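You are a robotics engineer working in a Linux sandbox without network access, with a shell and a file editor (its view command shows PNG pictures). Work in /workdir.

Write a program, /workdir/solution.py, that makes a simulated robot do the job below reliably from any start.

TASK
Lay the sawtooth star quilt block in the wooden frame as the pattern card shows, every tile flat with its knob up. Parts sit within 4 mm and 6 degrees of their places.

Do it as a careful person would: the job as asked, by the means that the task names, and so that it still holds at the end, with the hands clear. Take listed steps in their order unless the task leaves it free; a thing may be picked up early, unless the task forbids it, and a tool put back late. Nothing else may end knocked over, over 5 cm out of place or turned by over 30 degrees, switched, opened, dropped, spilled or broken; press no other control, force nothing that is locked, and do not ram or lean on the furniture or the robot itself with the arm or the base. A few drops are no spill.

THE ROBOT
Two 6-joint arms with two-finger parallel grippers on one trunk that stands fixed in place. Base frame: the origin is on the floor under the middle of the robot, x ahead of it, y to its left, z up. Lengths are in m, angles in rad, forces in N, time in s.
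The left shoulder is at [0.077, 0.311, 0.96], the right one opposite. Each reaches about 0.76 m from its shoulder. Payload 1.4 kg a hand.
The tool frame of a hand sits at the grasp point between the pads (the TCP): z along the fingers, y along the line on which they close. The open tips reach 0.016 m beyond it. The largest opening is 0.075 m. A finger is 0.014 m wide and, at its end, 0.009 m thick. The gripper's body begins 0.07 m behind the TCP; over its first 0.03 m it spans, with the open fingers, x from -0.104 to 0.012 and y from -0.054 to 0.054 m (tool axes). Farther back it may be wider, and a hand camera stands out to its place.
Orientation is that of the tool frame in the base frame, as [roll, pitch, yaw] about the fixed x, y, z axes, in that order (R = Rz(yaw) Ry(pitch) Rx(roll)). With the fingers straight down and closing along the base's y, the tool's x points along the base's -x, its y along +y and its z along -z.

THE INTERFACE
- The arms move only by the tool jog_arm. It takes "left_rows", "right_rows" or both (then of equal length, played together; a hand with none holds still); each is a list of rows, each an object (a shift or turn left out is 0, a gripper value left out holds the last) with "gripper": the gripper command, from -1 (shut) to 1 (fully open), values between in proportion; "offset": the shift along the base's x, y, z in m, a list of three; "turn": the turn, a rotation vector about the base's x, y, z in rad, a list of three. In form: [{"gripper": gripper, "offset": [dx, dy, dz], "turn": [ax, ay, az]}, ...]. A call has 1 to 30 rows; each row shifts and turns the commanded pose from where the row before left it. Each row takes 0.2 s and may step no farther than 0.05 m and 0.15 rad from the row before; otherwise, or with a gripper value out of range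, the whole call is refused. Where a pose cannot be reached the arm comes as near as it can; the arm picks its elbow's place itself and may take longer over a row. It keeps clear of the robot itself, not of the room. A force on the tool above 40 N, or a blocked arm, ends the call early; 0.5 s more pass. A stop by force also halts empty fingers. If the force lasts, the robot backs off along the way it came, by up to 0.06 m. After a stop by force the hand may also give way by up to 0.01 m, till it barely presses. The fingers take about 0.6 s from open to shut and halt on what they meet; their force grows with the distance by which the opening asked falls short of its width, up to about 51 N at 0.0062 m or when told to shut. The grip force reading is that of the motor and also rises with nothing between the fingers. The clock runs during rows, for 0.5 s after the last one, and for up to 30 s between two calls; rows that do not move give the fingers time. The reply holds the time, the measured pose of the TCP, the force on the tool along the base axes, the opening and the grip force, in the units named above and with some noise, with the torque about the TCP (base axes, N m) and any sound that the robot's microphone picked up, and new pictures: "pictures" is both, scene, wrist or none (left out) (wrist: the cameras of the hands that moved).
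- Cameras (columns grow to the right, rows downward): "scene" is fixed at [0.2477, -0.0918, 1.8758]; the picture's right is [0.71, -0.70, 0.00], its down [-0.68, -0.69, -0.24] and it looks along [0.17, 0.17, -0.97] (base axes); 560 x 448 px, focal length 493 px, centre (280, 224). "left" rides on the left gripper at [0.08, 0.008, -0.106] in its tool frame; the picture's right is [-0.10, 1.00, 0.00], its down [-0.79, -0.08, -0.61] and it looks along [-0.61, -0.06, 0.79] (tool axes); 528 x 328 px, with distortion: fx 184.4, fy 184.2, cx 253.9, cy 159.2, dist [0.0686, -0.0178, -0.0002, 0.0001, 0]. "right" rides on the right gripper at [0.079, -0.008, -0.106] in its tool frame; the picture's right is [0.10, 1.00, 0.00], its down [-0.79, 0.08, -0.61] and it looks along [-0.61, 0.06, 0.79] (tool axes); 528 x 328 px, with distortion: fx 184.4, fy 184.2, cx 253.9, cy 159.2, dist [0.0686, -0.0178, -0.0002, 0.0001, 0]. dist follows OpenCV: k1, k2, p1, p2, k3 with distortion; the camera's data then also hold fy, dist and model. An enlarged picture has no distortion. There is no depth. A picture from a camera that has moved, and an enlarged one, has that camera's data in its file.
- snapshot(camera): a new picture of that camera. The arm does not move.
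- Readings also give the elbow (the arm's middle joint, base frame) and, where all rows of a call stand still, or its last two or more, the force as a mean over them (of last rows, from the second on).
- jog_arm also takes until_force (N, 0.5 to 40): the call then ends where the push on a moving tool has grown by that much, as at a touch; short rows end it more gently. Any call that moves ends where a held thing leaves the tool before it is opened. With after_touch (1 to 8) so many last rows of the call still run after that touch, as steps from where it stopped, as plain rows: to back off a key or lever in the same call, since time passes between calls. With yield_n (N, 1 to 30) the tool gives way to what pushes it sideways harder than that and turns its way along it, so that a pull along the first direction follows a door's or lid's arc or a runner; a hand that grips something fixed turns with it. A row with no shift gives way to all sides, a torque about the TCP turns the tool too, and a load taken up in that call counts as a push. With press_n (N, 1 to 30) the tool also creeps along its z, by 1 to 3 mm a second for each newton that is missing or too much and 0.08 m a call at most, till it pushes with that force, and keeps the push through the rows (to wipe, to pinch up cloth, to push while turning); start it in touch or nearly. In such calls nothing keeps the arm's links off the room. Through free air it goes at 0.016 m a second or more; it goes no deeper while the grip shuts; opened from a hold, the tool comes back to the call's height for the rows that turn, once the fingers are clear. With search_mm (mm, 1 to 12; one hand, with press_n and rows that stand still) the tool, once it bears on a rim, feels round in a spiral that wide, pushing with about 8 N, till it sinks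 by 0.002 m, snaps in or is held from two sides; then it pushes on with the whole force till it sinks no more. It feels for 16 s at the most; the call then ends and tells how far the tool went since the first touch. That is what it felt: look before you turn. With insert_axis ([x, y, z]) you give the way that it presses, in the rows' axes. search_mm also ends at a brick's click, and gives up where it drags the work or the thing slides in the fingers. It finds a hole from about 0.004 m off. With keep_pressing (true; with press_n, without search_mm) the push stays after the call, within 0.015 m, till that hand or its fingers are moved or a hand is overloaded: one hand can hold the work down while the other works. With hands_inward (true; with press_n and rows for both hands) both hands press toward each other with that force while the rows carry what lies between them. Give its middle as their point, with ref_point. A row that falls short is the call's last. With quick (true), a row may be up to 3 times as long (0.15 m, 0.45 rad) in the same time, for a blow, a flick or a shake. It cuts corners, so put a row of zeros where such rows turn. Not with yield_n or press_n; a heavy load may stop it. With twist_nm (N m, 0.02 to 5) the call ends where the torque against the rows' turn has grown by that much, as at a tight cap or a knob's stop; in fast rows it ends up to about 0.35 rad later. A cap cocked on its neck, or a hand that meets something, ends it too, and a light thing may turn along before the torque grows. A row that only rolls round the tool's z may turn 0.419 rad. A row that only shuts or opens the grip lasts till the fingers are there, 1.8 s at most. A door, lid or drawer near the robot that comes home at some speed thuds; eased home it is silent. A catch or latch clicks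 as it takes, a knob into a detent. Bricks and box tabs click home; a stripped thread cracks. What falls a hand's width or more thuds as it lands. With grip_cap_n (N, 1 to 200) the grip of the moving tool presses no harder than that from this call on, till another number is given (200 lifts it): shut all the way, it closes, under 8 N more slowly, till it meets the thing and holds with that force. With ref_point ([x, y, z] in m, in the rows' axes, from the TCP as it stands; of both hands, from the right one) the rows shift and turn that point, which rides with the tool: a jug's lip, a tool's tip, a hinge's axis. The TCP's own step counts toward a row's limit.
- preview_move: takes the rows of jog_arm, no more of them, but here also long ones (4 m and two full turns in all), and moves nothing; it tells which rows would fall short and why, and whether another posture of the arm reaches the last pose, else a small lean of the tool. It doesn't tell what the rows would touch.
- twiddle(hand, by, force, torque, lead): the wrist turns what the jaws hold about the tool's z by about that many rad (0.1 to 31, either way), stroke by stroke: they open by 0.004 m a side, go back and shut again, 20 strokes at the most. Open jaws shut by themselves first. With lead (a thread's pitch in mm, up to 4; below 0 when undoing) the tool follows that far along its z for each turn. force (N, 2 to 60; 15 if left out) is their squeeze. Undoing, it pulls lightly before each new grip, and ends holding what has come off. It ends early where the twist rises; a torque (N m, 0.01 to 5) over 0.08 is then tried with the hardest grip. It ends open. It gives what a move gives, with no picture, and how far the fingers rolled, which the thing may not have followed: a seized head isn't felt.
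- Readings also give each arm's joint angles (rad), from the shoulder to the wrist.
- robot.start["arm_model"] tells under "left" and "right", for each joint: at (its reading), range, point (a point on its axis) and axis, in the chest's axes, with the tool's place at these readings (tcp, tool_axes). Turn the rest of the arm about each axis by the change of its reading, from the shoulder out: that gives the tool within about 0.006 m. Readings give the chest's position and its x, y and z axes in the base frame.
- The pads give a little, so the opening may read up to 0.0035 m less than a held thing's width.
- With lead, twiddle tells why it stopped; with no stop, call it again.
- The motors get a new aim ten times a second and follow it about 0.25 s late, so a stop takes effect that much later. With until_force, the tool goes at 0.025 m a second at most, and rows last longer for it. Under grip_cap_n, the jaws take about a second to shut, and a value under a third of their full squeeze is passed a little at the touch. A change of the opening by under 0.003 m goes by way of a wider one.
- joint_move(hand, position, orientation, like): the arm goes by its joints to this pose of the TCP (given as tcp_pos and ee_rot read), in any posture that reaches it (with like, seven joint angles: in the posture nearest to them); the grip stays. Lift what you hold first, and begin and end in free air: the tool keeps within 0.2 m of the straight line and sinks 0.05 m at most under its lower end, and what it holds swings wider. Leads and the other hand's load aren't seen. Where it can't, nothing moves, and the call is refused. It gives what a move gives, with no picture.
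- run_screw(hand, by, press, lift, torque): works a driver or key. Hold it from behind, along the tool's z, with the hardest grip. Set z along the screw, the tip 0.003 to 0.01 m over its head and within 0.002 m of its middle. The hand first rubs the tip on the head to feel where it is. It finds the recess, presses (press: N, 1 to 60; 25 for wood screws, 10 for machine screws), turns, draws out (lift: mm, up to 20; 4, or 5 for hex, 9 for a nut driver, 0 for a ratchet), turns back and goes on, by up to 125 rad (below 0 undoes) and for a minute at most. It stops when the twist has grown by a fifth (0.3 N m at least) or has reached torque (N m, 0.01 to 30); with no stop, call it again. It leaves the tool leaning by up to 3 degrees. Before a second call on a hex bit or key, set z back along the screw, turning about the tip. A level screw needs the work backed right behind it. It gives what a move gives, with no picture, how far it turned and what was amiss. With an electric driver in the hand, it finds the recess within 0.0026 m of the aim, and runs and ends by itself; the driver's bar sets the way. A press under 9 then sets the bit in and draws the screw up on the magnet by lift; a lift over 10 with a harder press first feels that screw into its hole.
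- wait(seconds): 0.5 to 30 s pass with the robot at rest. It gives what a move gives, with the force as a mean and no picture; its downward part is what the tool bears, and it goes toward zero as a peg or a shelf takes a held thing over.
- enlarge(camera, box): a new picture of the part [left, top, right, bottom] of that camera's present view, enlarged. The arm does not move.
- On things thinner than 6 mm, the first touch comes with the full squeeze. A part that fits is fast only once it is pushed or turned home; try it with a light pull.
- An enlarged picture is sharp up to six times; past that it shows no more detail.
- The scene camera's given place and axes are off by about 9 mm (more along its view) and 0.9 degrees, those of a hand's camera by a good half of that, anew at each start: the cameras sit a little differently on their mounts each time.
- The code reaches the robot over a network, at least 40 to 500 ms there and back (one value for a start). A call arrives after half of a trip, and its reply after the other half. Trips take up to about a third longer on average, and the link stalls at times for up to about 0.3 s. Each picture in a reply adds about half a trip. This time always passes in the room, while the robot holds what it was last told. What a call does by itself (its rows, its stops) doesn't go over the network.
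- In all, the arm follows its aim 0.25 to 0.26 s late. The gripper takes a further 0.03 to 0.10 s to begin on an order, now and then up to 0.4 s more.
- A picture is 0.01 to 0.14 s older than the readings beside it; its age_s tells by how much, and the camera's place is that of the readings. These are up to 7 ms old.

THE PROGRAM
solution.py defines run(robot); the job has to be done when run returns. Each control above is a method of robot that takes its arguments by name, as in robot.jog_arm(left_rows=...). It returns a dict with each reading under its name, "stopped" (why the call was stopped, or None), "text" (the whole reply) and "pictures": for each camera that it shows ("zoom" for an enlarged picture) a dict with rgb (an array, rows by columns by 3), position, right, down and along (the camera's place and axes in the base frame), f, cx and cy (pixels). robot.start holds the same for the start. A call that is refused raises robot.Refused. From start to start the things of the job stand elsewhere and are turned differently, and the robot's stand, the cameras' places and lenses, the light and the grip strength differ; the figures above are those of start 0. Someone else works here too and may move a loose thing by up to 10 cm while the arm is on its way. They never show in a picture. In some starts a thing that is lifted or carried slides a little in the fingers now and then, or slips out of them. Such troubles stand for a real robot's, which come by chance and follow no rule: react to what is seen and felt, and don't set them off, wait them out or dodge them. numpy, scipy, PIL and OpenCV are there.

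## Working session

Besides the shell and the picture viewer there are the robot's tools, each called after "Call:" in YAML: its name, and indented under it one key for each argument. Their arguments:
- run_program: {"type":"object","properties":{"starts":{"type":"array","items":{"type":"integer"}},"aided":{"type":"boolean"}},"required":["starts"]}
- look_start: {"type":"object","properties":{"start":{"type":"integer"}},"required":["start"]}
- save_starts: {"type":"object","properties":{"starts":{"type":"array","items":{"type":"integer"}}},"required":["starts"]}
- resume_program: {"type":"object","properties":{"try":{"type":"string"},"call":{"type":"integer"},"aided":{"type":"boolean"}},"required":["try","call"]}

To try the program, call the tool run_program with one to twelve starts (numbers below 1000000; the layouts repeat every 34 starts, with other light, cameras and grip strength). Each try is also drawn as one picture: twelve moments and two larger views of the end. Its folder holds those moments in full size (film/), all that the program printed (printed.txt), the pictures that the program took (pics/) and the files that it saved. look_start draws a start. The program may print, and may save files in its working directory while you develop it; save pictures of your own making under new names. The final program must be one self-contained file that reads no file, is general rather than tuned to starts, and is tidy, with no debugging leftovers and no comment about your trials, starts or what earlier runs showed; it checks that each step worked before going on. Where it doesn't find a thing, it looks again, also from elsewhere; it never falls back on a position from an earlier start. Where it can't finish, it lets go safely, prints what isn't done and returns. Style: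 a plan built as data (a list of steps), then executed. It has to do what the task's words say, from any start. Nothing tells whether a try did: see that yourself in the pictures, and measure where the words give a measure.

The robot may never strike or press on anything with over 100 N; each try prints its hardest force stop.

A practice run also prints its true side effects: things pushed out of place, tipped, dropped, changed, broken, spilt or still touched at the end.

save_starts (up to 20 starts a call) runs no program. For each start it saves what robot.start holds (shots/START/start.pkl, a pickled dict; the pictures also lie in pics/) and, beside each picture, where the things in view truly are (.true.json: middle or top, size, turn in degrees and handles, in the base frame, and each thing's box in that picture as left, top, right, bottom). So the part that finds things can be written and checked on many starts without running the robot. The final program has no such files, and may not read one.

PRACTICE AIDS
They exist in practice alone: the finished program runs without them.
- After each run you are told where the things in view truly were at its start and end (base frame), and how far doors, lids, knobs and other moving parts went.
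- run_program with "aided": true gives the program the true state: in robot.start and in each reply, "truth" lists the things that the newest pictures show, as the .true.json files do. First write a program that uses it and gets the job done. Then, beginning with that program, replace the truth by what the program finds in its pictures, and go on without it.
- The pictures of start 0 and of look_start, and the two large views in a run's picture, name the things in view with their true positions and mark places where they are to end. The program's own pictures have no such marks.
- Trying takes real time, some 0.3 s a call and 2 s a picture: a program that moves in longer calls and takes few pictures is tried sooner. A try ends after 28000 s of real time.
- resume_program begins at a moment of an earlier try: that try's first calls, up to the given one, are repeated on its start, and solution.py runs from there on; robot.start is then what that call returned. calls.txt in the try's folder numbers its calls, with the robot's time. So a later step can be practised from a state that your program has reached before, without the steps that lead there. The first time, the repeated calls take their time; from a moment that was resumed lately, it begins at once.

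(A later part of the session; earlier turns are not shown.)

Call:
run_program:
  starts: [205,206,210,211,212,213,214,215,216,217,218,219]

```text
start 205: the program ran to its end; ended at 1533 s after 963 calls; force stops 0; side effects: none; picture: runs/035_start205/film.png
truly, at the start (base frame, m): quilt block frame middle [0.47, -0.14, 0.755], turned -90.0 degrees; square tile middle [0.415, -0.293, 0.76], turned 64.0 degrees; square tile middle [0.585, -0.473, 0.76], turned 179.0 degrees; square tile middle [0.445, 0.091, 0.76], turned 114.0 degrees; square tile middle [0.517, -0.445, 0.76], turned -66.0 degrees; large triangle tile middle [0.324, 0.193, 0.759], turned -85.0 degrees; large triangle tile middle [0.333, -0.495, 0.757], turned 7.0 degrees; large triangle tile middle [0.683, -0.039, 0.755], turned -28.0 degrees; large triangle tile middle [0.651, -0.397, 0.76], turned -14.0 degrees; small triangle tile middle [0.497, 0.253, 0.752], turned -152.0 degrees; small triangle tile middle [0.702, -0.244, 0.752], turned -83.0 degrees; small triangle tile middle [0.593, 0.076, 0.76], turned -165.0 degrees; small triangle tile middle [0.322, -0.426, 0.758], turned 14.0 degrees; small triangle tile middle [0.301, -0.291, 0.751], turned -70.0 degrees; small triangle tile middle [0.313, -0.059, 0.756], turned 99.0 degrees; small triangle tile middle [0.437, -0.379, 0.76], turned -93.0 degrees
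truly, at the end (base frame, m): quilt block frame middle [0.47, -0.14, 0.755], turned -90.0 degrees; square tile middle [0.538, -0.072, 0.766], turned 90.0 degrees; square tile middle [0.538, -0.208, 0.766], turned 180.0 degrees; square tile middle [0.402, -0.208, 0.766], turned 90.0 degrees; square tile middle [0.402, -0.072, 0.766], turned 0.0 degrees; large triangle tile middle [0.471, -0.072, 0.766], turned 180.0 degrees; large triangle tile middle [0.538, -0.14, 0.766], turned 89.0 degrees; large triangle tile middle [0.47, -0.207, 0.766], turned 0.0 degrees; large triangle tile middle [0.402, -0.14, 0.766], turned -90.0 degrees; small triangle tile middle [0.403, -0.116, 0.766], turned -89.0 degrees; small triangle tile middle [0.446, -0.207, 0.766], turned 0.0 degrees; small triangle tile middle [0.494, -0.073, 0.766], turned 180.0 degrees; small triangle tile middle [0.537, -0.164, 0.766], turned 90.0 degrees; small triangle tile middle [0.494, -0.207, 0.766], turned -1.0 degrees; small triangle tile middle [0.446, -0.073, 0.766], turned 180.0 degrees; small triangle tile middle [0.538, -0.116, 0.766], turned 90.0 degrees
The block is laid.

start 206: the program ran to its end; ended at 1113 s after 877 calls; force stops 0; side effects: none; picture: runs/035_start206/film.png
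truly, at the start (base frame, m): quilt block frame middle [0.37, -0.09, 0.755], turned -90.0 degrees; square tile middle [0.254, 0.072, 0.76], turned 142.0 degrees; square tile middle [0.599, -0.185, 0.752], turned 149.0 degrees; square tile middle [0.343, 0.154, 0.76], turned 62.0 degrees; square tile middle [0.565, -0.054, 0.757], turned -18.0 degrees; large triangle tile middle [0.384, 0.281, 0.754], turned 30.0 degrees; large triangle tile middle [0.239, -0.348, 0.76], turned 78.0 degrees; large triangle tile middle [0.455, 0.087, 0.76], turned -57.0 degrees; large triangle tile middle [0.506, -0.44, 0.758], turned 10.0 degrees; small triangle tile middle [0.234, 0.262, 0.757], turned -176.0 degrees; small triangle tile middle [0.396, -0.272, 0.76], turned 147.0 degrees; small triangle tile middle [0.61, 0.064, 0.752], turned 78.0 degrees; small triangle tile middle [0.488, -0.299, 0.76], turned 177.0 degrees; small triangle tile middle [0.264, -0.248, 0.76], turned -80.0 degrees; small triangle tile middle [0.574, 0.228, 0.75], turned 110.0 degrees; small triangle tile middle [0.415, -0.377, 0.76], turned -70.0 degrees
truly, at the end (base frame, m): quilt block frame middle [0.37, -0.09, 0.755], turned -90.0 degrees; square tile middle [0.438, -0.022, 0.766], turned 90.0 degrees; square tile middle [0.302, -0.158, 0.766], turned 180.0 degrees; square tile middle [0.302, -0.022, 0.766], turned 90.0 degrees; square tile middle [0.438, -0.158, 0.766], turned 0.0 degrees; large triangle tile middle [0.302, -0.091, 0.766], turned -89.0 degrees; large triangle tile middle [0.438, -0.09, 0.766], turned 90.0 degrees; large triangle tile middle [0.371, -0.158, 0.766], turned 0.0 degrees; large triangle tile middle [0.37, -0.022, 0.766], turned 180.0 degrees; small triangle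 tile middle [0.303, -0.067, 0.766], turned -89.0 degrees; small triangle tile middle [0.437, -0.113, 0.766], turned 90.0 degrees; small triangle tile middle [0.346, -0.157, 0.766], turned 0.0 degrees; small triangle tile middle [0.393, -0.023, 0.766], turned 180.0 degrees; small triangle tile middle [0.347, -0.023, 0.766], turned 180.0 degrees; small triangle tile middle [0.394, -0.157, 0.766], turned 0.0 degrees; small triangle tile middle [0.438, -0.067, 0.766], turned 89.0 degrees
The block is laid.

start 210: the program ran to its end; ended at 1091 s after 896 calls; force stops 0; side effects: none; picture: runs/035_start210/film.png
truly, at the start (base frame, m): quilt block frame middle [0.42, -0.19, 0.755], turned -90.0 degrees; square tile middle [0.421, -0.019, 0.76], turned 96.0 degrees; square tile middle [0.331, -0.368, 0.76], turned 160.0 degrees; square tile middle [0.617, 0.196, 0.752], turned -132.0 degrees; square tile middle [0.477, -0.505, 0.76], turned 95.0 degrees; large triangle tile middle [0.398, 0.163, 0.757], turned 2.0 degrees; large triangle tile middle [0.416, -0.362, 0.76], turned 94.0 degrees; large triangle tile middle [0.598, 0.04, 0.76], turned -62.0 degrees; large triangle tile middle [0.507, -0.395, 0.76], turned -62.0 degrees; small triangle tile middle [0.294, 0.054, 0.76], turned -43.0 degrees; small triangle tile middle [0.656, -0.423, 0.752], turned 90.0 degrees; small triangle tile middle [0.436, 0.064, 0.76], turned 37.0 degrees; small triangle tile middle [0.343, -0.571, 0.752], turned 57.0 degrees; small triangle tile middle [0.396, -0.461, 0.76], turned -19.0 degrees; small triangle tile middle [0.609, -0.215, 0.759], turned 13.0 degrees; small triangle tile middle [0.59, -0.119, 0.76], turned 131.0 degrees
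truly, at the end (base frame, m): quilt block frame middle [0.42, -0.19, 0.755], turned -90.0 degrees; square tile middle [0.352, -0.121, 0.766], turned 90.0 degrees; square tile middle [0.488, -0.122, 0.766], turned 180.0 degrees; square tile middle [0.488, -0.258, 0.766], turned 180.0 degrees; square tile middle [0.351, -0.258, 0.766], turned 180.0 degrees; large triangle tile middle [0.352, -0.19, 0.766], turned -91.0 degrees; large triangle tile middle [0.488, -0.189, 0.766], turned 90.0 degrees; large triangle tile middle [0.42, -0.257, 0.766], turned 0.0 degrees; large triangle tile middle [0.419, -0.122, 0.766], turned 180.0 degrees; small triangle tile middle [0.444, -0.123, 0.766], turned -180.0 degrees; small triangle tile middle [0.396, -0.256, 0.766], turned 0.0 degrees; small triangle tile middle [0.351, -0.166, 0.766], turned -91.0 degrees; small triangle tile middle [0.486, -0.214, 0.766], turned 90.0 degrees; small triangle tile middle [0.487, -0.166, 0.766], turned 89.0 degrees; small triangle tile middle [0.443, -0.257, 0.766], turned -2.0 degrees; small triangle tile middle [0.396, -0.123, 0.766], turned -180.0 degrees
Trying again: the red tile has slid in the fingers.
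Trying again: the yellow tile has slid in the fingers.
The block is laid.

start 211: the program ran to its end; ended at 1605 s after 928 calls; force stops 0; side effects: none; picture: runs/035_start211/film.png
truly, at the start (base frame, m): quilt block frame middle [0.42, -0.04, 0.755], turned -90.0 degrees; square tile middle [0.298, 0.119, 0.76], turned -116.0 degrees; square tile middle [0.446, -0.286, 0.76], turned -83.0 degrees; square tile middle [0.364, 0.327, 0.756], turned 48.0 degrees; square tile middle [0.652, -0.209, 0.752], turned -128.0 degrees; large triangle tile middle [0.506, 0.236, 0.76], turned 175.0 degrees; large triangle tile middle [0.354, -0.309, 0.76], turned 26.0 degrees; large triangle tile middle [0.524, 0.333, 0.754], turned -104.0 degrees; large triangle tile middle [0.598, -0.373, 0.76], turned -40.0 degrees; small triangle tile middle [0.287, 0.234, 0.76], turned 145.0 degrees; small triangle tile middle [0.342, -0.225, 0.76], turned -101.0 degrees; small triangle tile middle [0.278, 0.314, 0.758], turned 65.0 degrees; small triangle tile middle [0.485, -0.408, 0.752], turned 151.0 degrees; small triangle tile middle [0.27, -0.221, 0.76], turned -53.0 degrees; small triangle tile middle [0.412, 0.13, 0.76], turned 160.0 degrees; small triangle tile middle [0.413, -0.197, 0.76], turned -31.0 degrees
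truly, at the end (base frame, m): quilt block frame middle [0.42, -0.04, 0.755], turned -90.0 degrees; square tile middle [0.352, 0.029, 0.766], turned -90.0 degrees; square tile middle [0.488, 0.028, 0.766], turned 0.0 degrees; square tile middle [0.352, -0.108, 0.766], turned 0.0 degrees; square tile middle [0.488, -0.108, 0.766], turned -90.0 degrees; large triangle tile middle [0.353, -0.039, 0.766], turned -90.0 degrees; large triangle tile middle [0.488, -0.041, 0.766], turned 90.0 degrees; large triangle tile middle [0.42, 0.028, 0.766], turned 180.0 degrees; large triangle tile middle [0.42, -0.107, 0.766], turned 1.0 degrees; small triangle tile middle [0.353, -0.016, 0.766], turned -89.0 degrees; small triangle tile middle [0.444, 0.027, 0.766], turned 179.0 degrees; small triangle tile middle [0.396, -0.106, 0.766], turned 0.0 degrees; small triangle tile middle [0.487, -0.064, 0.766], turned 90.0 degrees; small triangle tile middle [0.398, 0.028, 0.766], turned 179.0 degrees; small triangle tile middle [0.353, -0.063, 0.766], turned -90.0 degrees; small triangle tile middle [0.487, -0.018, 0.766], turned 90.0 degrees
The block is laid.

start 212: the program ran to its end; ended at 1098 s after 835 calls; force stops 0; side effects: none; picture: runs/035_start212/film.png
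truly, at the start (base frame, m): quilt block frame middle [0.42, -0.09, 0.755], turned -90.0 degrees; square tile middle [0.325, 0.075, 0.76], turned -82.0 degrees; square tile middle [0.518, -0.403, 0.76], turned -126.0 degrees; square tile middle [0.618, 0.218, 0.757], turned -71.0 degrees; square tile middle [0.271, -0.262, 0.758], turned 76.0 degrees; large triangle tile middle [0.528, 0.086, 0.76], turned -112.0 degrees; large triangle tile middle [0.267, -0.35, 0.757], turned 101.0 degrees; large triangle tile middle [0.275, 0.162, 0.76], turned 117.0 degrees; large triangle tile middle [0.629, -0.393, 0.752], turned -89.0 degrees; small triangle tile middle [0.515, 0.273, 0.757], turned 49.0 degrees; small triangle tile middle [0.442, -0.288, 0.76], turned -44.0 degrees; small triangle tile middle [0.627, -0.048, 0.752], turned 9.0 degrees; small triangle tile middle [0.661, -0.29, 0.752], turned -60.0 degrees; small triangle tile middle [0.362, -0.468, 0.752], turned -120.0 degrees; small triangle tile middle [0.396, 0.076, 0.76], turned 154.0 degrees; small triangle tile middle [0.581, -0.166, 0.76], turned 47.0 degrees
truly, at the end (base frame, m): quilt block frame middle [0.42, -0.09, 0.755], turned -90.0 degrees; square tile middle [0.352, -0.022, 0.766], turned -90.0 degrees; square tile middle [0.489, -0.022, 0.766], turned -90.0 degrees; square tile middle [0.489, -0.158, 0.766], turned -90.0 degrees; square tile middle [0.352, -0.158, 0.766], turned 0.0 degrees; large triangle tile middle [0.353, -0.09, 0.766], turned -90.0 degrees; large triangle tile middle [0.421, -0.022, 0.766], turned 180.0 degrees; large triangle tile middle [0.489, -0.089, 0.766], turned 90.0 degrees; large triangle tile middle [0.421, -0.157, 0.766], turned 0.0 degrees;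 small triangle tile middle [0.444, -0.023, 0.766], turned 180.0 degrees; small triangle tile middle [0.488, -0.113, 0.766], turned 91.0 degrees; small triangle tile middle [0.396, -0.156, 0.766], turned 0.0 degrees; small triangle tile middle [0.353, -0.066, 0.766], turned -89.0 degrees; small triangle tile middle [0.488, -0.066, 0.766], turned 89.0 degrees; small triangle tile middle [0.396, -0.023, 0.766], turned 180.0 degrees; small triangle tile middle [0.353, -0.113, 0.766], turned -89.0 degrees
The block is laid.

start 213: the program ran to its end; ended at 1257 s after 907 calls; force stops 0; side effects: none; picture: runs/035_start213/film.png
truly, at the start (base frame, m): quilt block frame middle [0.47, 0.01, 0.755], turned -90.0 degrees; square tile middle [0.583, 0.398, 0.752], turned -171.0 degrees; square tile middle [0.525, -0.26, 0.76], turned -102.0 degrees; square tile middle [0.628, 0.078, 0.76], turned -121.0 degrees; square tile middle [0.45, -0.38, 0.752], turned -97.0 degrees; large triangle tile middle [0.68, 0.182, 0.752], turned -99.0 degrees; large triangle tile middle [0.36, -0.319, 0.76], turned -114.0 degrees; large triangle tile middle [0.73, 0.374, 0.752], turned -75.0 degrees; large triangle tile middle [0.625, -0.319, 0.76], turned 139.0 degrees; small triangle tile middle [0.369, 0.236, 0.76], turned 106.0 degrees; small triangle tile middle [0.647, -0.127, 0.76], turned 77.0 degrees; small triangle tile middle [0.495, 0.168, 0.76], turned 159.0 degrees; small triangle tile middle [0.438, -0.265, 0.76], turned -160.0 degrees; small triangle tile middle [0.317, -0.201, 0.757], turned 4.0 degrees; small triangle tile middle [0.592, 0.263, 0.76], turned 0.0 degrees; small triangle tile middle [0.399, -0.197, 0.76], turned 3.0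 degrees
truly, at the end (base frame, m): quilt block frame middle [0.47, 0.01, 0.755], turned -90.0 degrees; square tile middle [0.538, 0.079, 0.766], turned -180.0 degrees; square tile middle [0.402, 0.078, 0.766], turned -90.0 degrees; square tile middle [0.539, -0.058, 0.766], turned -180.0 degrees; square tile middle [0.402, -0.058, 0.766], turned -90.0 degrees; large triangle tile middle [0.402, 0.011, 0.766], turned -90.0 degrees; large triangle tile middle [0.537, 0.01, 0.766], turned 91.0 degrees; large triangle tile middle [0.471, -0.057, 0.766], turned 0.0 degrees; large triangle tile middle [0.471, 0.077, 0.766], turned -180.0 degrees; small triangle tile middle [0.403, 0.033, 0.766], turned -90.0 degrees; small triangle tile middle [0.447, -0.057, 0.766], turned 1.0 degrees; small triangle tile middle [0.494, 0.077, 0.766], turned 180.0 degrees; small triangle tile middle [0.537, -0.013, 0.766], turned 89.0 degrees; small triangle tile middle [0.447, 0.077, 0.766], turned -179.0 degrees; small triangle tile middle [0.402, -0.014, 0.766], turned -90.0 degrees; small triangle tile middle [0.537, 0.034, 0.766], turned 89.0 degrees
Trying again: the blue tile has moved.
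Trying again: the blue tile has moved.
The block is laid.

start 214: the program ran to its end; ended at 1218 s after 935 calls; force stops 1, the hardest at 40 N; side effects: none; picture: runs/035_start214/film.png
truly, at the start (base frame, m): quilt block frame middle [0.409, -0.044, 0.755], turned -94.0 degrees; square tile middle [0.3, 0.145, 0.76], turned 112.0 degrees; square tile middle [0.525, -0.392, 0.758], turned 158.0 degrees; square tile middle [0.686, 0.136, 0.752], turned 83.0 degrees; square tile middle [0.408, -0.305, 0.76], turned 161.0 degrees; large triangle tile middle [0.553, 0.144, 0.76], turned -148.0 degrees; large triangle tile middle [0.311, -0.373, 0.76], turned -149.0 degrees; large triangle tile middle [0.522, 0.276, 0.76], turned 111.0 degrees; large triangle tile middle [0.601, -0.23, 0.76], turned -153.0 degrees; small triangle tile middle [0.426, 0.317, 0.756], turned -83.0 degrees; small triangle tile middle [0.413, -0.222, 0.76], turned -128.0 degrees; small triangle tile middle [0.645, 0.32, 0.752], turned 42.0 degrees; small triangle tile middle [0.6, -0.11, 0.76], turned 21.0 degrees; small triangle tile middle [0.503, -0.237, 0.76], turned -157.0 degrees; small triangle tile middle [0.349, 0.341, 0.752], turned 144.0 degrees; small triangle tile middle [0.659, -0.024, 0.752], turned -42.0 degrees
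truly, at the end (base frame, m): quilt block frame middle [0.424, -0.047, 0.755], turned -91.0 degrees; square tile middle [0.355, -0.114, 0.766], turned 89.0 degrees; square tile middle [0.357, 0.022, 0.766], turned -91.0 degrees; square tile middle [0.491, -0.116, 0.766], turned -1.0 degrees; square tile middle [0.493, 0.02, 0.766], turned 179.0 degrees; large triangle tile middle [0.426, 0.021, 0.766], turned 179.0 degrees; large triangle tile middle [0.492, -0.048, 0.766], turned 89.0 degrees; large triangle tile middle [0.356, -0.046, 0.766], turned -91.0 degrees; large triangle tile middle [0.423, -0.115, 0.766], turned -1.0 degrees; small triangle tile middle [0.449, 0.019, 0.766], turned 179.0 degrees; small triangle tile middle [0.49, -0.072, 0.766], turned 89.0 degrees; small triangle tile middle [0.357, -0.022, 0.766], turned -91.0 degrees; small triangle tile middle [0.399, -0.114, 0.766], turned -1.0 degrees; small triangle tile middle [0.492, -0.024, 0.766], turned 89.0 degrees; small triangle tile middle [0.403, 0.02, 0.766], turned 179.0 degrees; small triangle tile middle [0.356, -0.069, 0.766], turned -90.0 degrees
Trying again: the red tile has moved.
Trying again: the right arm was stopped: stopped in row 2 (right hand): the force on the tool passed its limit at 40 N (the readings are from after the stop); the commanded pose is now the measured one.
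Trying again: the frame is not where it was.
The block is laid.

start 215: the program ran to its end; ended at 1057 s after 826 calls; force stops 0; side effects: none; picture: runs/035_start215/film.png
truly, at the start (base frame, m): quilt block frame middle [0.47, -0.19, 0.755], turned -90.0 degrees; square tile middle [0.347, -0.007, 0.76], turned -138.0 degrees; square tile middle [0.526, -0.543, 0.758], turned 112.0 degrees; square tile middle [0.451, 0.195, 0.752], turned 30.0 degrees; square tile middle [0.655, -0.35, 0.759], turned -64.0 degrees; large triangle tile middle [0.63, 0.078, 0.76], turned 45.0 degrees; large triangle tile middle [0.331, -0.47, 0.761], turned -75.0 degrees; large triangle tile middle [0.686, -0.235, 0.752], turned -79.0 degrees; large triangle tile middle [0.634, -0.45, 0.76], turned 141.0 degrees; small triangle tile middle [0.64, 0.174, 0.752], turned -91.0 degrees; small triangle tile middle [0.448, -0.349, 0.76], turned 64.0 degrees; small triangle tile middle [0.487, -0.038, 0.76], turned -152.0 degrees; small triangle tile middle [0.5, -0.436, 0.76], turned 100.0 degrees; small triangle tile middle [0.359, -0.362, 0.76], turned 88.0 degrees; small triangle tile middle [0.538, 0.11, 0.76], turned -130.0 degrees; small triangle tile middle [0.535, -0.367, 0.76], turned 70.0 degrees
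truly, at the end (base frame, m): quilt block frame middle [0.469, -0.19, 0.755], turned -90.0 degrees; square tile middle [0.538, -0.122, 0.766], turned 180.0 degrees; square tile middle [0.401, -0.122, 0.766], turned -180.0 degrees; square tile middle [0.401, -0.258, 0.766], turned 0.0 degrees; square tile middle [0.538, -0.258, 0.766], turned -90.0 degrees; large triangle tile middle [0.402, -0.19, 0.766], turned -90.0 degrees; large triangle tile middle [0.538, -0.19, 0.766], turned 90.0 degrees; large triangle tile middle [0.47, -0.257, 0.766], turned 0.0 degrees; large triangle tile middle [0.47, -0.123, 0.766], turned -179.0 degrees; small triangle tile middle [0.445, -0.257, 0.766], turned 0.0 degrees; small triangle tile middle [0.536, -0.213, 0.766], turned 90.0 degrees; small triangle tile middle [0.402, -0.166, 0.766], turned -91.0 degrees; small triangle tile middle [0.494, -0.123, 0.766], turned 180.0 degrees; small triangle tile middle [0.537, -0.166, 0.766], turned 89.0 degrees; small triangle tile middle [0.402, -0.213, 0.766], turned -89.0 degrees; small triangle tile middle [0.445, -0.123, 0.766], turned -180.0 degrees
The block is laid.

start 216: the program ran to its end; ended at 1084 s after 848 calls; force stops 0; side effects: none; picture: runs/035_start216/film.png
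truly, at the start (base frame, m): quilt block frame middle [0.41, -0.091, 0.755], turned -91.0 degrees; square tile middle [0.287, 0.099, 0.76], turned -166.0 degrees; square tile middle [0.626, -0.303, 0.752], turned 56.0 degrees; square tile middle [0.584, 0.266, 0.757], turned -48.0 degrees; square tile middle [0.655, -0.035, 0.752], turned 135.0 degrees; large triangle tile middle [0.65, 0.115, 0.752], turned 96.0 degrees; large triangle tile middle [0.297, -0.418, 0.76], turned -103.0 degrees; large triangle tile middle [0.545, 0.076, 0.76], turned 85.0 degrees; large triangle tile middle [0.589, -0.119, 0.76], turned -163.0 degrees; small triangle tile middle [0.337, 0.254, 0.76], turned -90.0 degrees; small triangle tile middle [0.639, -0.212, 0.752], turned -92.0 degrees; small triangle tile middle [0.504, 0.254, 0.76], turned -105.0 degrees; small triangle tile middle [0.482, -0.454, 0.752], turned 128.0 degrees; small triangle tile middle [0.41, -0.338, 0.76], turned -80.0 degrees; small triangle tile middle [0.41, 0.089, 0.76], turned -91.0 degrees; small triangle tile middle [0.49, -0.284, 0.76], turned -99.0 degrees
truly, at the end (base frame, m): quilt block frame middle [0.41, -0.091, 0.755], turned -91.0 degrees; square tile middle [0.343, -0.021, 0.766], turned 179.0 degrees; square tile middle [0.476, -0.161, 0.766], turned -1.0 degrees; square tile middle [0.34, -0.158, 0.766], turned -91.0 degrees; square tile middle [0.48, -0.025, 0.766], turned 179.0 degrees; large triangle tile middle [0.408, -0.159, 0.766], turned -2.0 degrees; large triangle tile middle [0.478, -0.093, 0.766], turned 89.0 degrees; large triangle tile middle [0.412, -0.023, 0.766], turned 178.0 degrees; large triangle tile middle [0.342, -0.09, 0.766], turned -91.0 degrees;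 small triangle tile middle [0.343, -0.066, 0.766], turned -91.0 degrees; small triangle tile middle [0.385, -0.157, 0.766], turned -1.0 degrees; small triangle tile middle [0.435, -0.025, 0.766], turned 178.0 degrees; small triangle tile middle [0.476, -0.117, 0.766], turned 88.0 degrees; small triangle tile middle [0.478, -0.069, 0.766], turned 87.0 degrees; small triangle tile middle [0.342, -0.113, 0.766], turned -90.0 degrees; small triangle tile middle [0.388, -0.024, 0.766], turned 179.0 degrees
The block is laid.

start 217: the program ran to its end; ended at 1478 s after 1164 calls; force stops 0; side effects: none; picture: runs/035_start217/film.png
truly, at the start (base frame, m): quilt block frame middle [0.52, -0.09, 0.755], turned -90.0 degrees; square tile middle [0.372, 0.064, 0.758], turned -103.0 degrees; square tile middle [0.54, -0.454, 0.756], turned -51.0 degrees; square tile middle [0.547, 0.14, 0.76], turned -50.0 degrees; square tile middle [0.689, -0.201, 0.76], turned 165.0 degrees; large triangle tile middle [0.72, -0.014, 0.756], turned 94.0 degrees; large triangle tile middle [0.622, -0.387, 0.76], turned -79.0 degrees; large triangle tile middle [0.38, 0.28, 0.755], turned 51.0 degrees; large triangle tile middle [0.766, -0.283, 0.752], turned -108.0 degrees; small triangle tile middle [0.742, 0.141, 0.752], turned -87.0 degrees; small triangle tile middle [0.51, -0.262, 0.76], turned 10.0 degrees; small triangle tile middle [0.529, 0.067, 0.76], turned -61.0 degrees; small triangle tile middle [0.516, -0.344, 0.76], turned -92.0 degrees; small triangle tile middle [0.419, -0.267, 0.76], turned 93.0 degrees; small triangle tile middle [0.684, -0.108, 0.76], turned -86.0 degrees; small triangle tile middle [0.453, -0.422, 0.76], turned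 22.0 degrees
truly, at the end (base frame, m): quilt block frame middle [0.52, -0.09, 0.755], turned -90.0 degrees; square tile middle [0.588, -0.022, 0.766], turned 180.0 degrees; square tile middle [0.452, -0.022, 0.766], turned 0.0 degrees; square tile middle [0.588, -0.158, 0.766], turned -90.0 degrees; square tile middle [0.452, -0.158, 0.766], turned 180.0 degrees; large triangle tile middle [0.521, -0.157, 0.766], turned -1.0 degrees; large triangle tile middle [0.587, -0.091, 0.766], turned 90.0 degrees; large triangle tile middle [0.521, -0.023, 0.766], turned 180.0 degrees; large triangle tile middle [0.453, -0.09, 0.766], turned -90.0 degrees; small triangle tile middle [0.496, -0.157, 0.766], turned 0.0 degrees; small triangle tile middle [0.586, -0.114, 0.766], turned 90.0 degrees; small triangle tile middle [0.453, -0.067, 0.766], turned -90.0 degrees; small triangle tile middle [0.544, -0.023, 0.766], turned 180.0 degrees; small triangle tile middle [0.496, -0.023, 0.766], turned 180.0 degrees; small triangle tile middle [0.453, -0.113, 0.766], turned -89.0 degrees; small triangle tile middle [0.587, -0.067, 0.766], turned 89.0 degrees
The block is laid.

start 218: the program ran to its end; ended at 1133 s after 883 calls; force stops 0; side effects: none; picture: runs/035_start218/film.png
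truly, at the start (base frame, m): quilt block frame middle [0.418, -0.091, 0.755], turned -2.0 degrees; square tile middle [0.689, 0.123, 0.752], turned -147.0 degrees; square tile middle [0.602, -0.234, 0.76], turned -1.0 degrees; square tile middle [0.567, 0.193, 0.76], turned -116.0 degrees; square tile middle [0.629, -0.101, 0.76], turned -18.0 degrees; large triangle tile middle [0.648, 0.283, 0.752], turned -34.0 degrees; large triangle tile middle [0.497, -0.344, 0.76], turned 7.0 degrees; large triangle tile middle [0.408, 0.279, 0.754], turned 36.0 degrees; large triangle tile middle [0.374, -0.442, 0.758], turned -94.0 degrees; small triangle tile middle [0.542, 0.295, 0.752], turned 131.0 degrees; small triangle tile middle [0.447, -0.264, 0.76], turned 9.0 degrees; small triangle tile middle [0.449, 0.151, 0.76], turned -170.0 degrees; small triangle tile middle [0.455, -0.458, 0.751], turned -51.0 degrees; small triangle tile middle [0.539, -0.267, 0.76], turned 107.0 degrees; small triangle tile middle [0.657, -0.004, 0.755], turned 108.0 degrees; small triangle tile middle [0.684, -0.233, 0.752], turned -144.0 degrees
truly, at the end (base frame, m): quilt block frame middle [0.418, -0.091, 0.755], turned -2.0 degrees; square tile middle [0.485, -0.16, 0.766], turned 178.0 degrees; square tile middle [0.352, -0.021, 0.766], turned -2.0 degrees; square tile middle [0.489, -0.025, 0.766], turned 178.0 degrees; square tile middle [0.348, -0.157, 0.766], turned -2.0 degrees; large triangle tile middle [0.414, -0.159, 0.766], turned -2.0 degrees; large triangle tile middle [0.486, -0.092, 0.766], turned 88.0 degrees; large triangle tile middle [0.35, -0.089, 0.766], turned -92.0 degrees; large triangle tile middle [0.42, -0.023, 0.766], turned 178.0 degrees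; small triangle tile middle [0.392, -0.157, 0.766], turned -2.0 degrees; small triangle tile middle [0.486, -0.116, 0.766], turned 89.0 degrees; small triangle tile middle [0.351, -0.065, 0.766], turned -92.0 degrees; small triangle tile middle [0.442, -0.024, 0.766], turned 178.0 degrees; small triangle tile middle [0.486, -0.07, 0.766], turned 88.0 degrees; small triangle tile middle [0.436, -0.159, 0.766], turned -2.0 degrees; small triangle tile middle [0.351, -0.112, 0.766], turned -90.0 degrees
The block is laid.

start 219: the program ran to its end; ended at 1139 s after 863 calls; force stops 0; side effects: none; picture: runs/035_start219/film.png
truly, at the start (base frame, m): quilt block frame middle [0.42, 0.01, 0.755], turned -90.0 degrees; square tile middle [0.568, 0.277, 0.76], turned -29.0 degrees; square tile middle [0.462, -0.343, 0.757], turned 80.0 degrees; square tile middle [0.634, 0.096, 0.752], turned 179.0 degrees; square tile middle [0.432, -0.267, 0.76], turned -168.0 degrees; large triangle tile middle [0.474, 0.376, 0.755], turned -90.0 degrees; large triangle tile middle [0.637, -0.192, 0.754], turned -179.0 degrees; large triangle tile middle [0.569, 0.188, 0.76], turned 136.0 degrees; large triangle tile middle [0.566, -0.316, 0.76], turned 42.0 degrees; small triangle tile middle [0.413, 0.288, 0.76], turned -11.0 degrees; small triangle tile middle [0.361, -0.157, 0.76], turned -96.0 degrees; small triangle tile middle [0.58, -0.031, 0.76], turned -79.0 degrees; small triangle tile middle [0.26, -0.261, 0.756], turned -91.0 degrees; small triangle tile middle [0.248, -0.098, 0.752], turned -57.0 degrees; small triangle tile middle [0.459, 0.191, 0.76], turned 20.0 degrees; small triangle tile middle [0.485, -0.167, 0.76], turned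 70.0 degrees
truly, at the end (base frame, m): quilt block frame middle [0.42, 0.01, 0.755], turned -90.0 degrees; square tile middle [0.489, 0.078, 0.766], turned -90.0 degrees; square tile middle [0.352, 0.078, 0.766], turned 180.0 degrees; square tile middle [0.489, -0.059, 0.766], turned 180.0 degrees; square tile middle [0.352, -0.058, 0.766], turned 180.0 degrees; large triangle tile middle [0.42, 0.078, 0.766], turned -180.0 degrees; large triangle tile middle [0.421, -0.057, 0.766], turned 0.0 degrees; large triangle tile middle [0.353, 0.01, 0.766], turned -90.0 degrees; large triangle tile middle [0.489, 0.011, 0.766], turned 90.0 degrees; small triangle tile middle [0.443, 0.077, 0.766], turned -180.0 degrees; small triangle tile middle [0.488, -0.013, 0.766], turned 90.0 degrees; small triangle tile middle [0.396, -0.057, 0.766], turned 0.0 degrees; small triangle tile middle [0.353, 0.033, 0.766], turned -90.0 degrees; small triangle tile middle [0.444, -0.058, 0.766], turned -1.0 degrees; small triangle tile middle [0.353, -0.013, 0.766], turned -89.0 degrees; small triangle tile middle [0.487, 0.034, 0.766], turned 89.0 degrees
The block is laid.
```

```bash
cd /workdir && grep -n "STOP" runs/035_start*/dbg.txt | cut -c1-220; n=$(grep -n "STOP" runs/035_start214/dbg.txt | head -1 | cut -d: -f1); sed -n "$((n-25)),$((n+12))p" runs/035_start214/dbg.txt | cut -c1-220
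```

```text
runs/035_start214/dbg.txt:348: 512.4 v125 STOP right stopped in row 2 (right hand): the force on the tool passed its limit at 40 N (the readings are from after the stop); the commanded pose is now the measured one [] [ 0
 466.1 v117 held 0.782 75 [ 0.76  0.03  2.44  0.04  0.17 -0.01] 0.010
 466.1 v117 insert h 25.762 25.370 off [-27.98 -49.4   12.67   9.7   -5.31   0.  ] room -8.078
 467.9 v118 frame 0.975 325 [ 7.04  0.52  2.38  0.08  0.51 -1.21] sd [1.18 1.19 0.78 0.09 0.05 0.07]
 467.9 v118 held 0.702 75 [ 1.45  0.01  4.53  0.1   0.09 -0.03] 0.010
 467.9 v118 insert h 8.380 8.030 off [-4.21 -8.22  5.11  1.27 -0.45  0.  ] room 0.812
 471.0 v119 frame 0.984 318 [ 3.29  0.24 -0.41 -0.01 -0.38  0.06] sd [1.16 1.19 0.76 0.08 0.05 0.07]
 471.0 v119 held 0.731 75 [ 0.95 -0.    2.95  0.1   0.06 -0.03] 0.010
 471.0 v119 insert h 4.868 4.696 off [-4.65 -1.56 -1.15 -0.28 -0.43  0.  ] room 1.097
 472.8 v120 frame 0.963 299 [ 4.24 -1.06 -0.44  0.18  0.1  -0.01] sd [1.22 1.25 0.78 0.08 0.05 0.07]
 472.8 v120 sunk [-3.33 -3.7  -3.  ]
 476.1 v120 release [ 0.85 15.68  3.01 -0.98 -0.18  4.63]
 478.9 v121 frame 0.983 344 [ 0.31  0.18  0.58 -0.09 -0.39  0.89] sd [1.21 1.18 0.89 0.09 0.05 0.09]
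 478.9 v121 judge red 0.773 96 [20.88 -1.93 12.02  1.05 -0.06 -0.54]
 478.9 v121 laid 0.760 [ 5.63  0.61 -0.16]
 478.9 v121 choose red [-58.34 -32.18] 6.379 right red [650.55 -22.23 742.4 ]
 491.9 v122 tile red 0.762 128 [ 9.72 11.73 -3.38 -2.03 -1.16 -2.51]
 491.9 v122 grasp right 6.192 40.000 [ 0.42  1.27  0.77  0.37  0.1  -0.13]
 493.7 v123 tile red 0.678 128 [-14.    20.54 -19.83  -0.74   0.35  -1.45]
 493.7 v123 pick error True 1.976 [  1.18  36.28 -14.86] [-2.05  0.95 -5.05]
 497.2 v124 tile red 0.679 110 [  -7.63  -58.33 2420.36    1.27    1.35   -0.87]
 497.2 v124 pick error True 24.174 [ -47.35  -16.04 2414.96] [ 1.8   1.12 -1.08]
 510.6 v125 tile red 0.715 47 [ 31.4   52.17 -18.26   0.06   0.69  -0.67]
 510.6 v125 pick error True 46.452 [245.28  68.05 662.24] [136.45 -26.85  -7.84]
 510.6 v125 TROUBLE the red tile has moved
 510.6 v125 shove red [649.12 -20.99 736.91] {} 0 right 1.308
 512.4 v125 STOP right stopped in row 2 (right hand): the force on the tool passed its limit at 40 N (the readings are from after the stop); the commanded pose is now the measured one [] [ 0.39  1.33  0.48  1.39  0.42 -1
 512.4 v125 TROUBLE the right arm was stopped: stopped in row 2 (right hand): the force on the tool passed its limit at 40 N (the readings are from after the stop); the commanded pose is now the measured one
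 512.4 v125 shove red [649.12 -20.99 736.91] {} 0 right 1.308
 523.0 v126 tile red 0.789 128 [  -41.55    72.32 -2380.54    -1.74    -0.91     2.71]
 523.0 v126 grasp right 1.201 40.242 [0.37 1.14 1.09 0.17 0.05 1.5 ]
 525.5 v126 stroke off [-1.43  0.01  1.05] 1.094
 527.0 v126 stroke off [ 6.88  0.6  14.77] 1.076
 528.5 v126 stroke off [14.48  0.71 16.41] 1.207
 530.2 v127 tile red 0.795 129 [ 3.38 -1.67 -7.4   6.53  2.95  2.31]
 530.2 v127 SHOVED r 0 649.885 645.849 [ 3.38 -1.67 -7.4  -3.59 -1.84  2.31]
 530.2 v127 choose red [-58.34 -32.18] 5.813 right red [643.78 -23.75 741.93]
 536.6 v128 tile red 0.780 128 [-0.51  1.15  1.2  -0.55 -1.34 -2.39]
 536.6 v128 grasp right 5.979 40.000 [ 0.43  1.23  0.84  0.33  0.1  -0.12]
```

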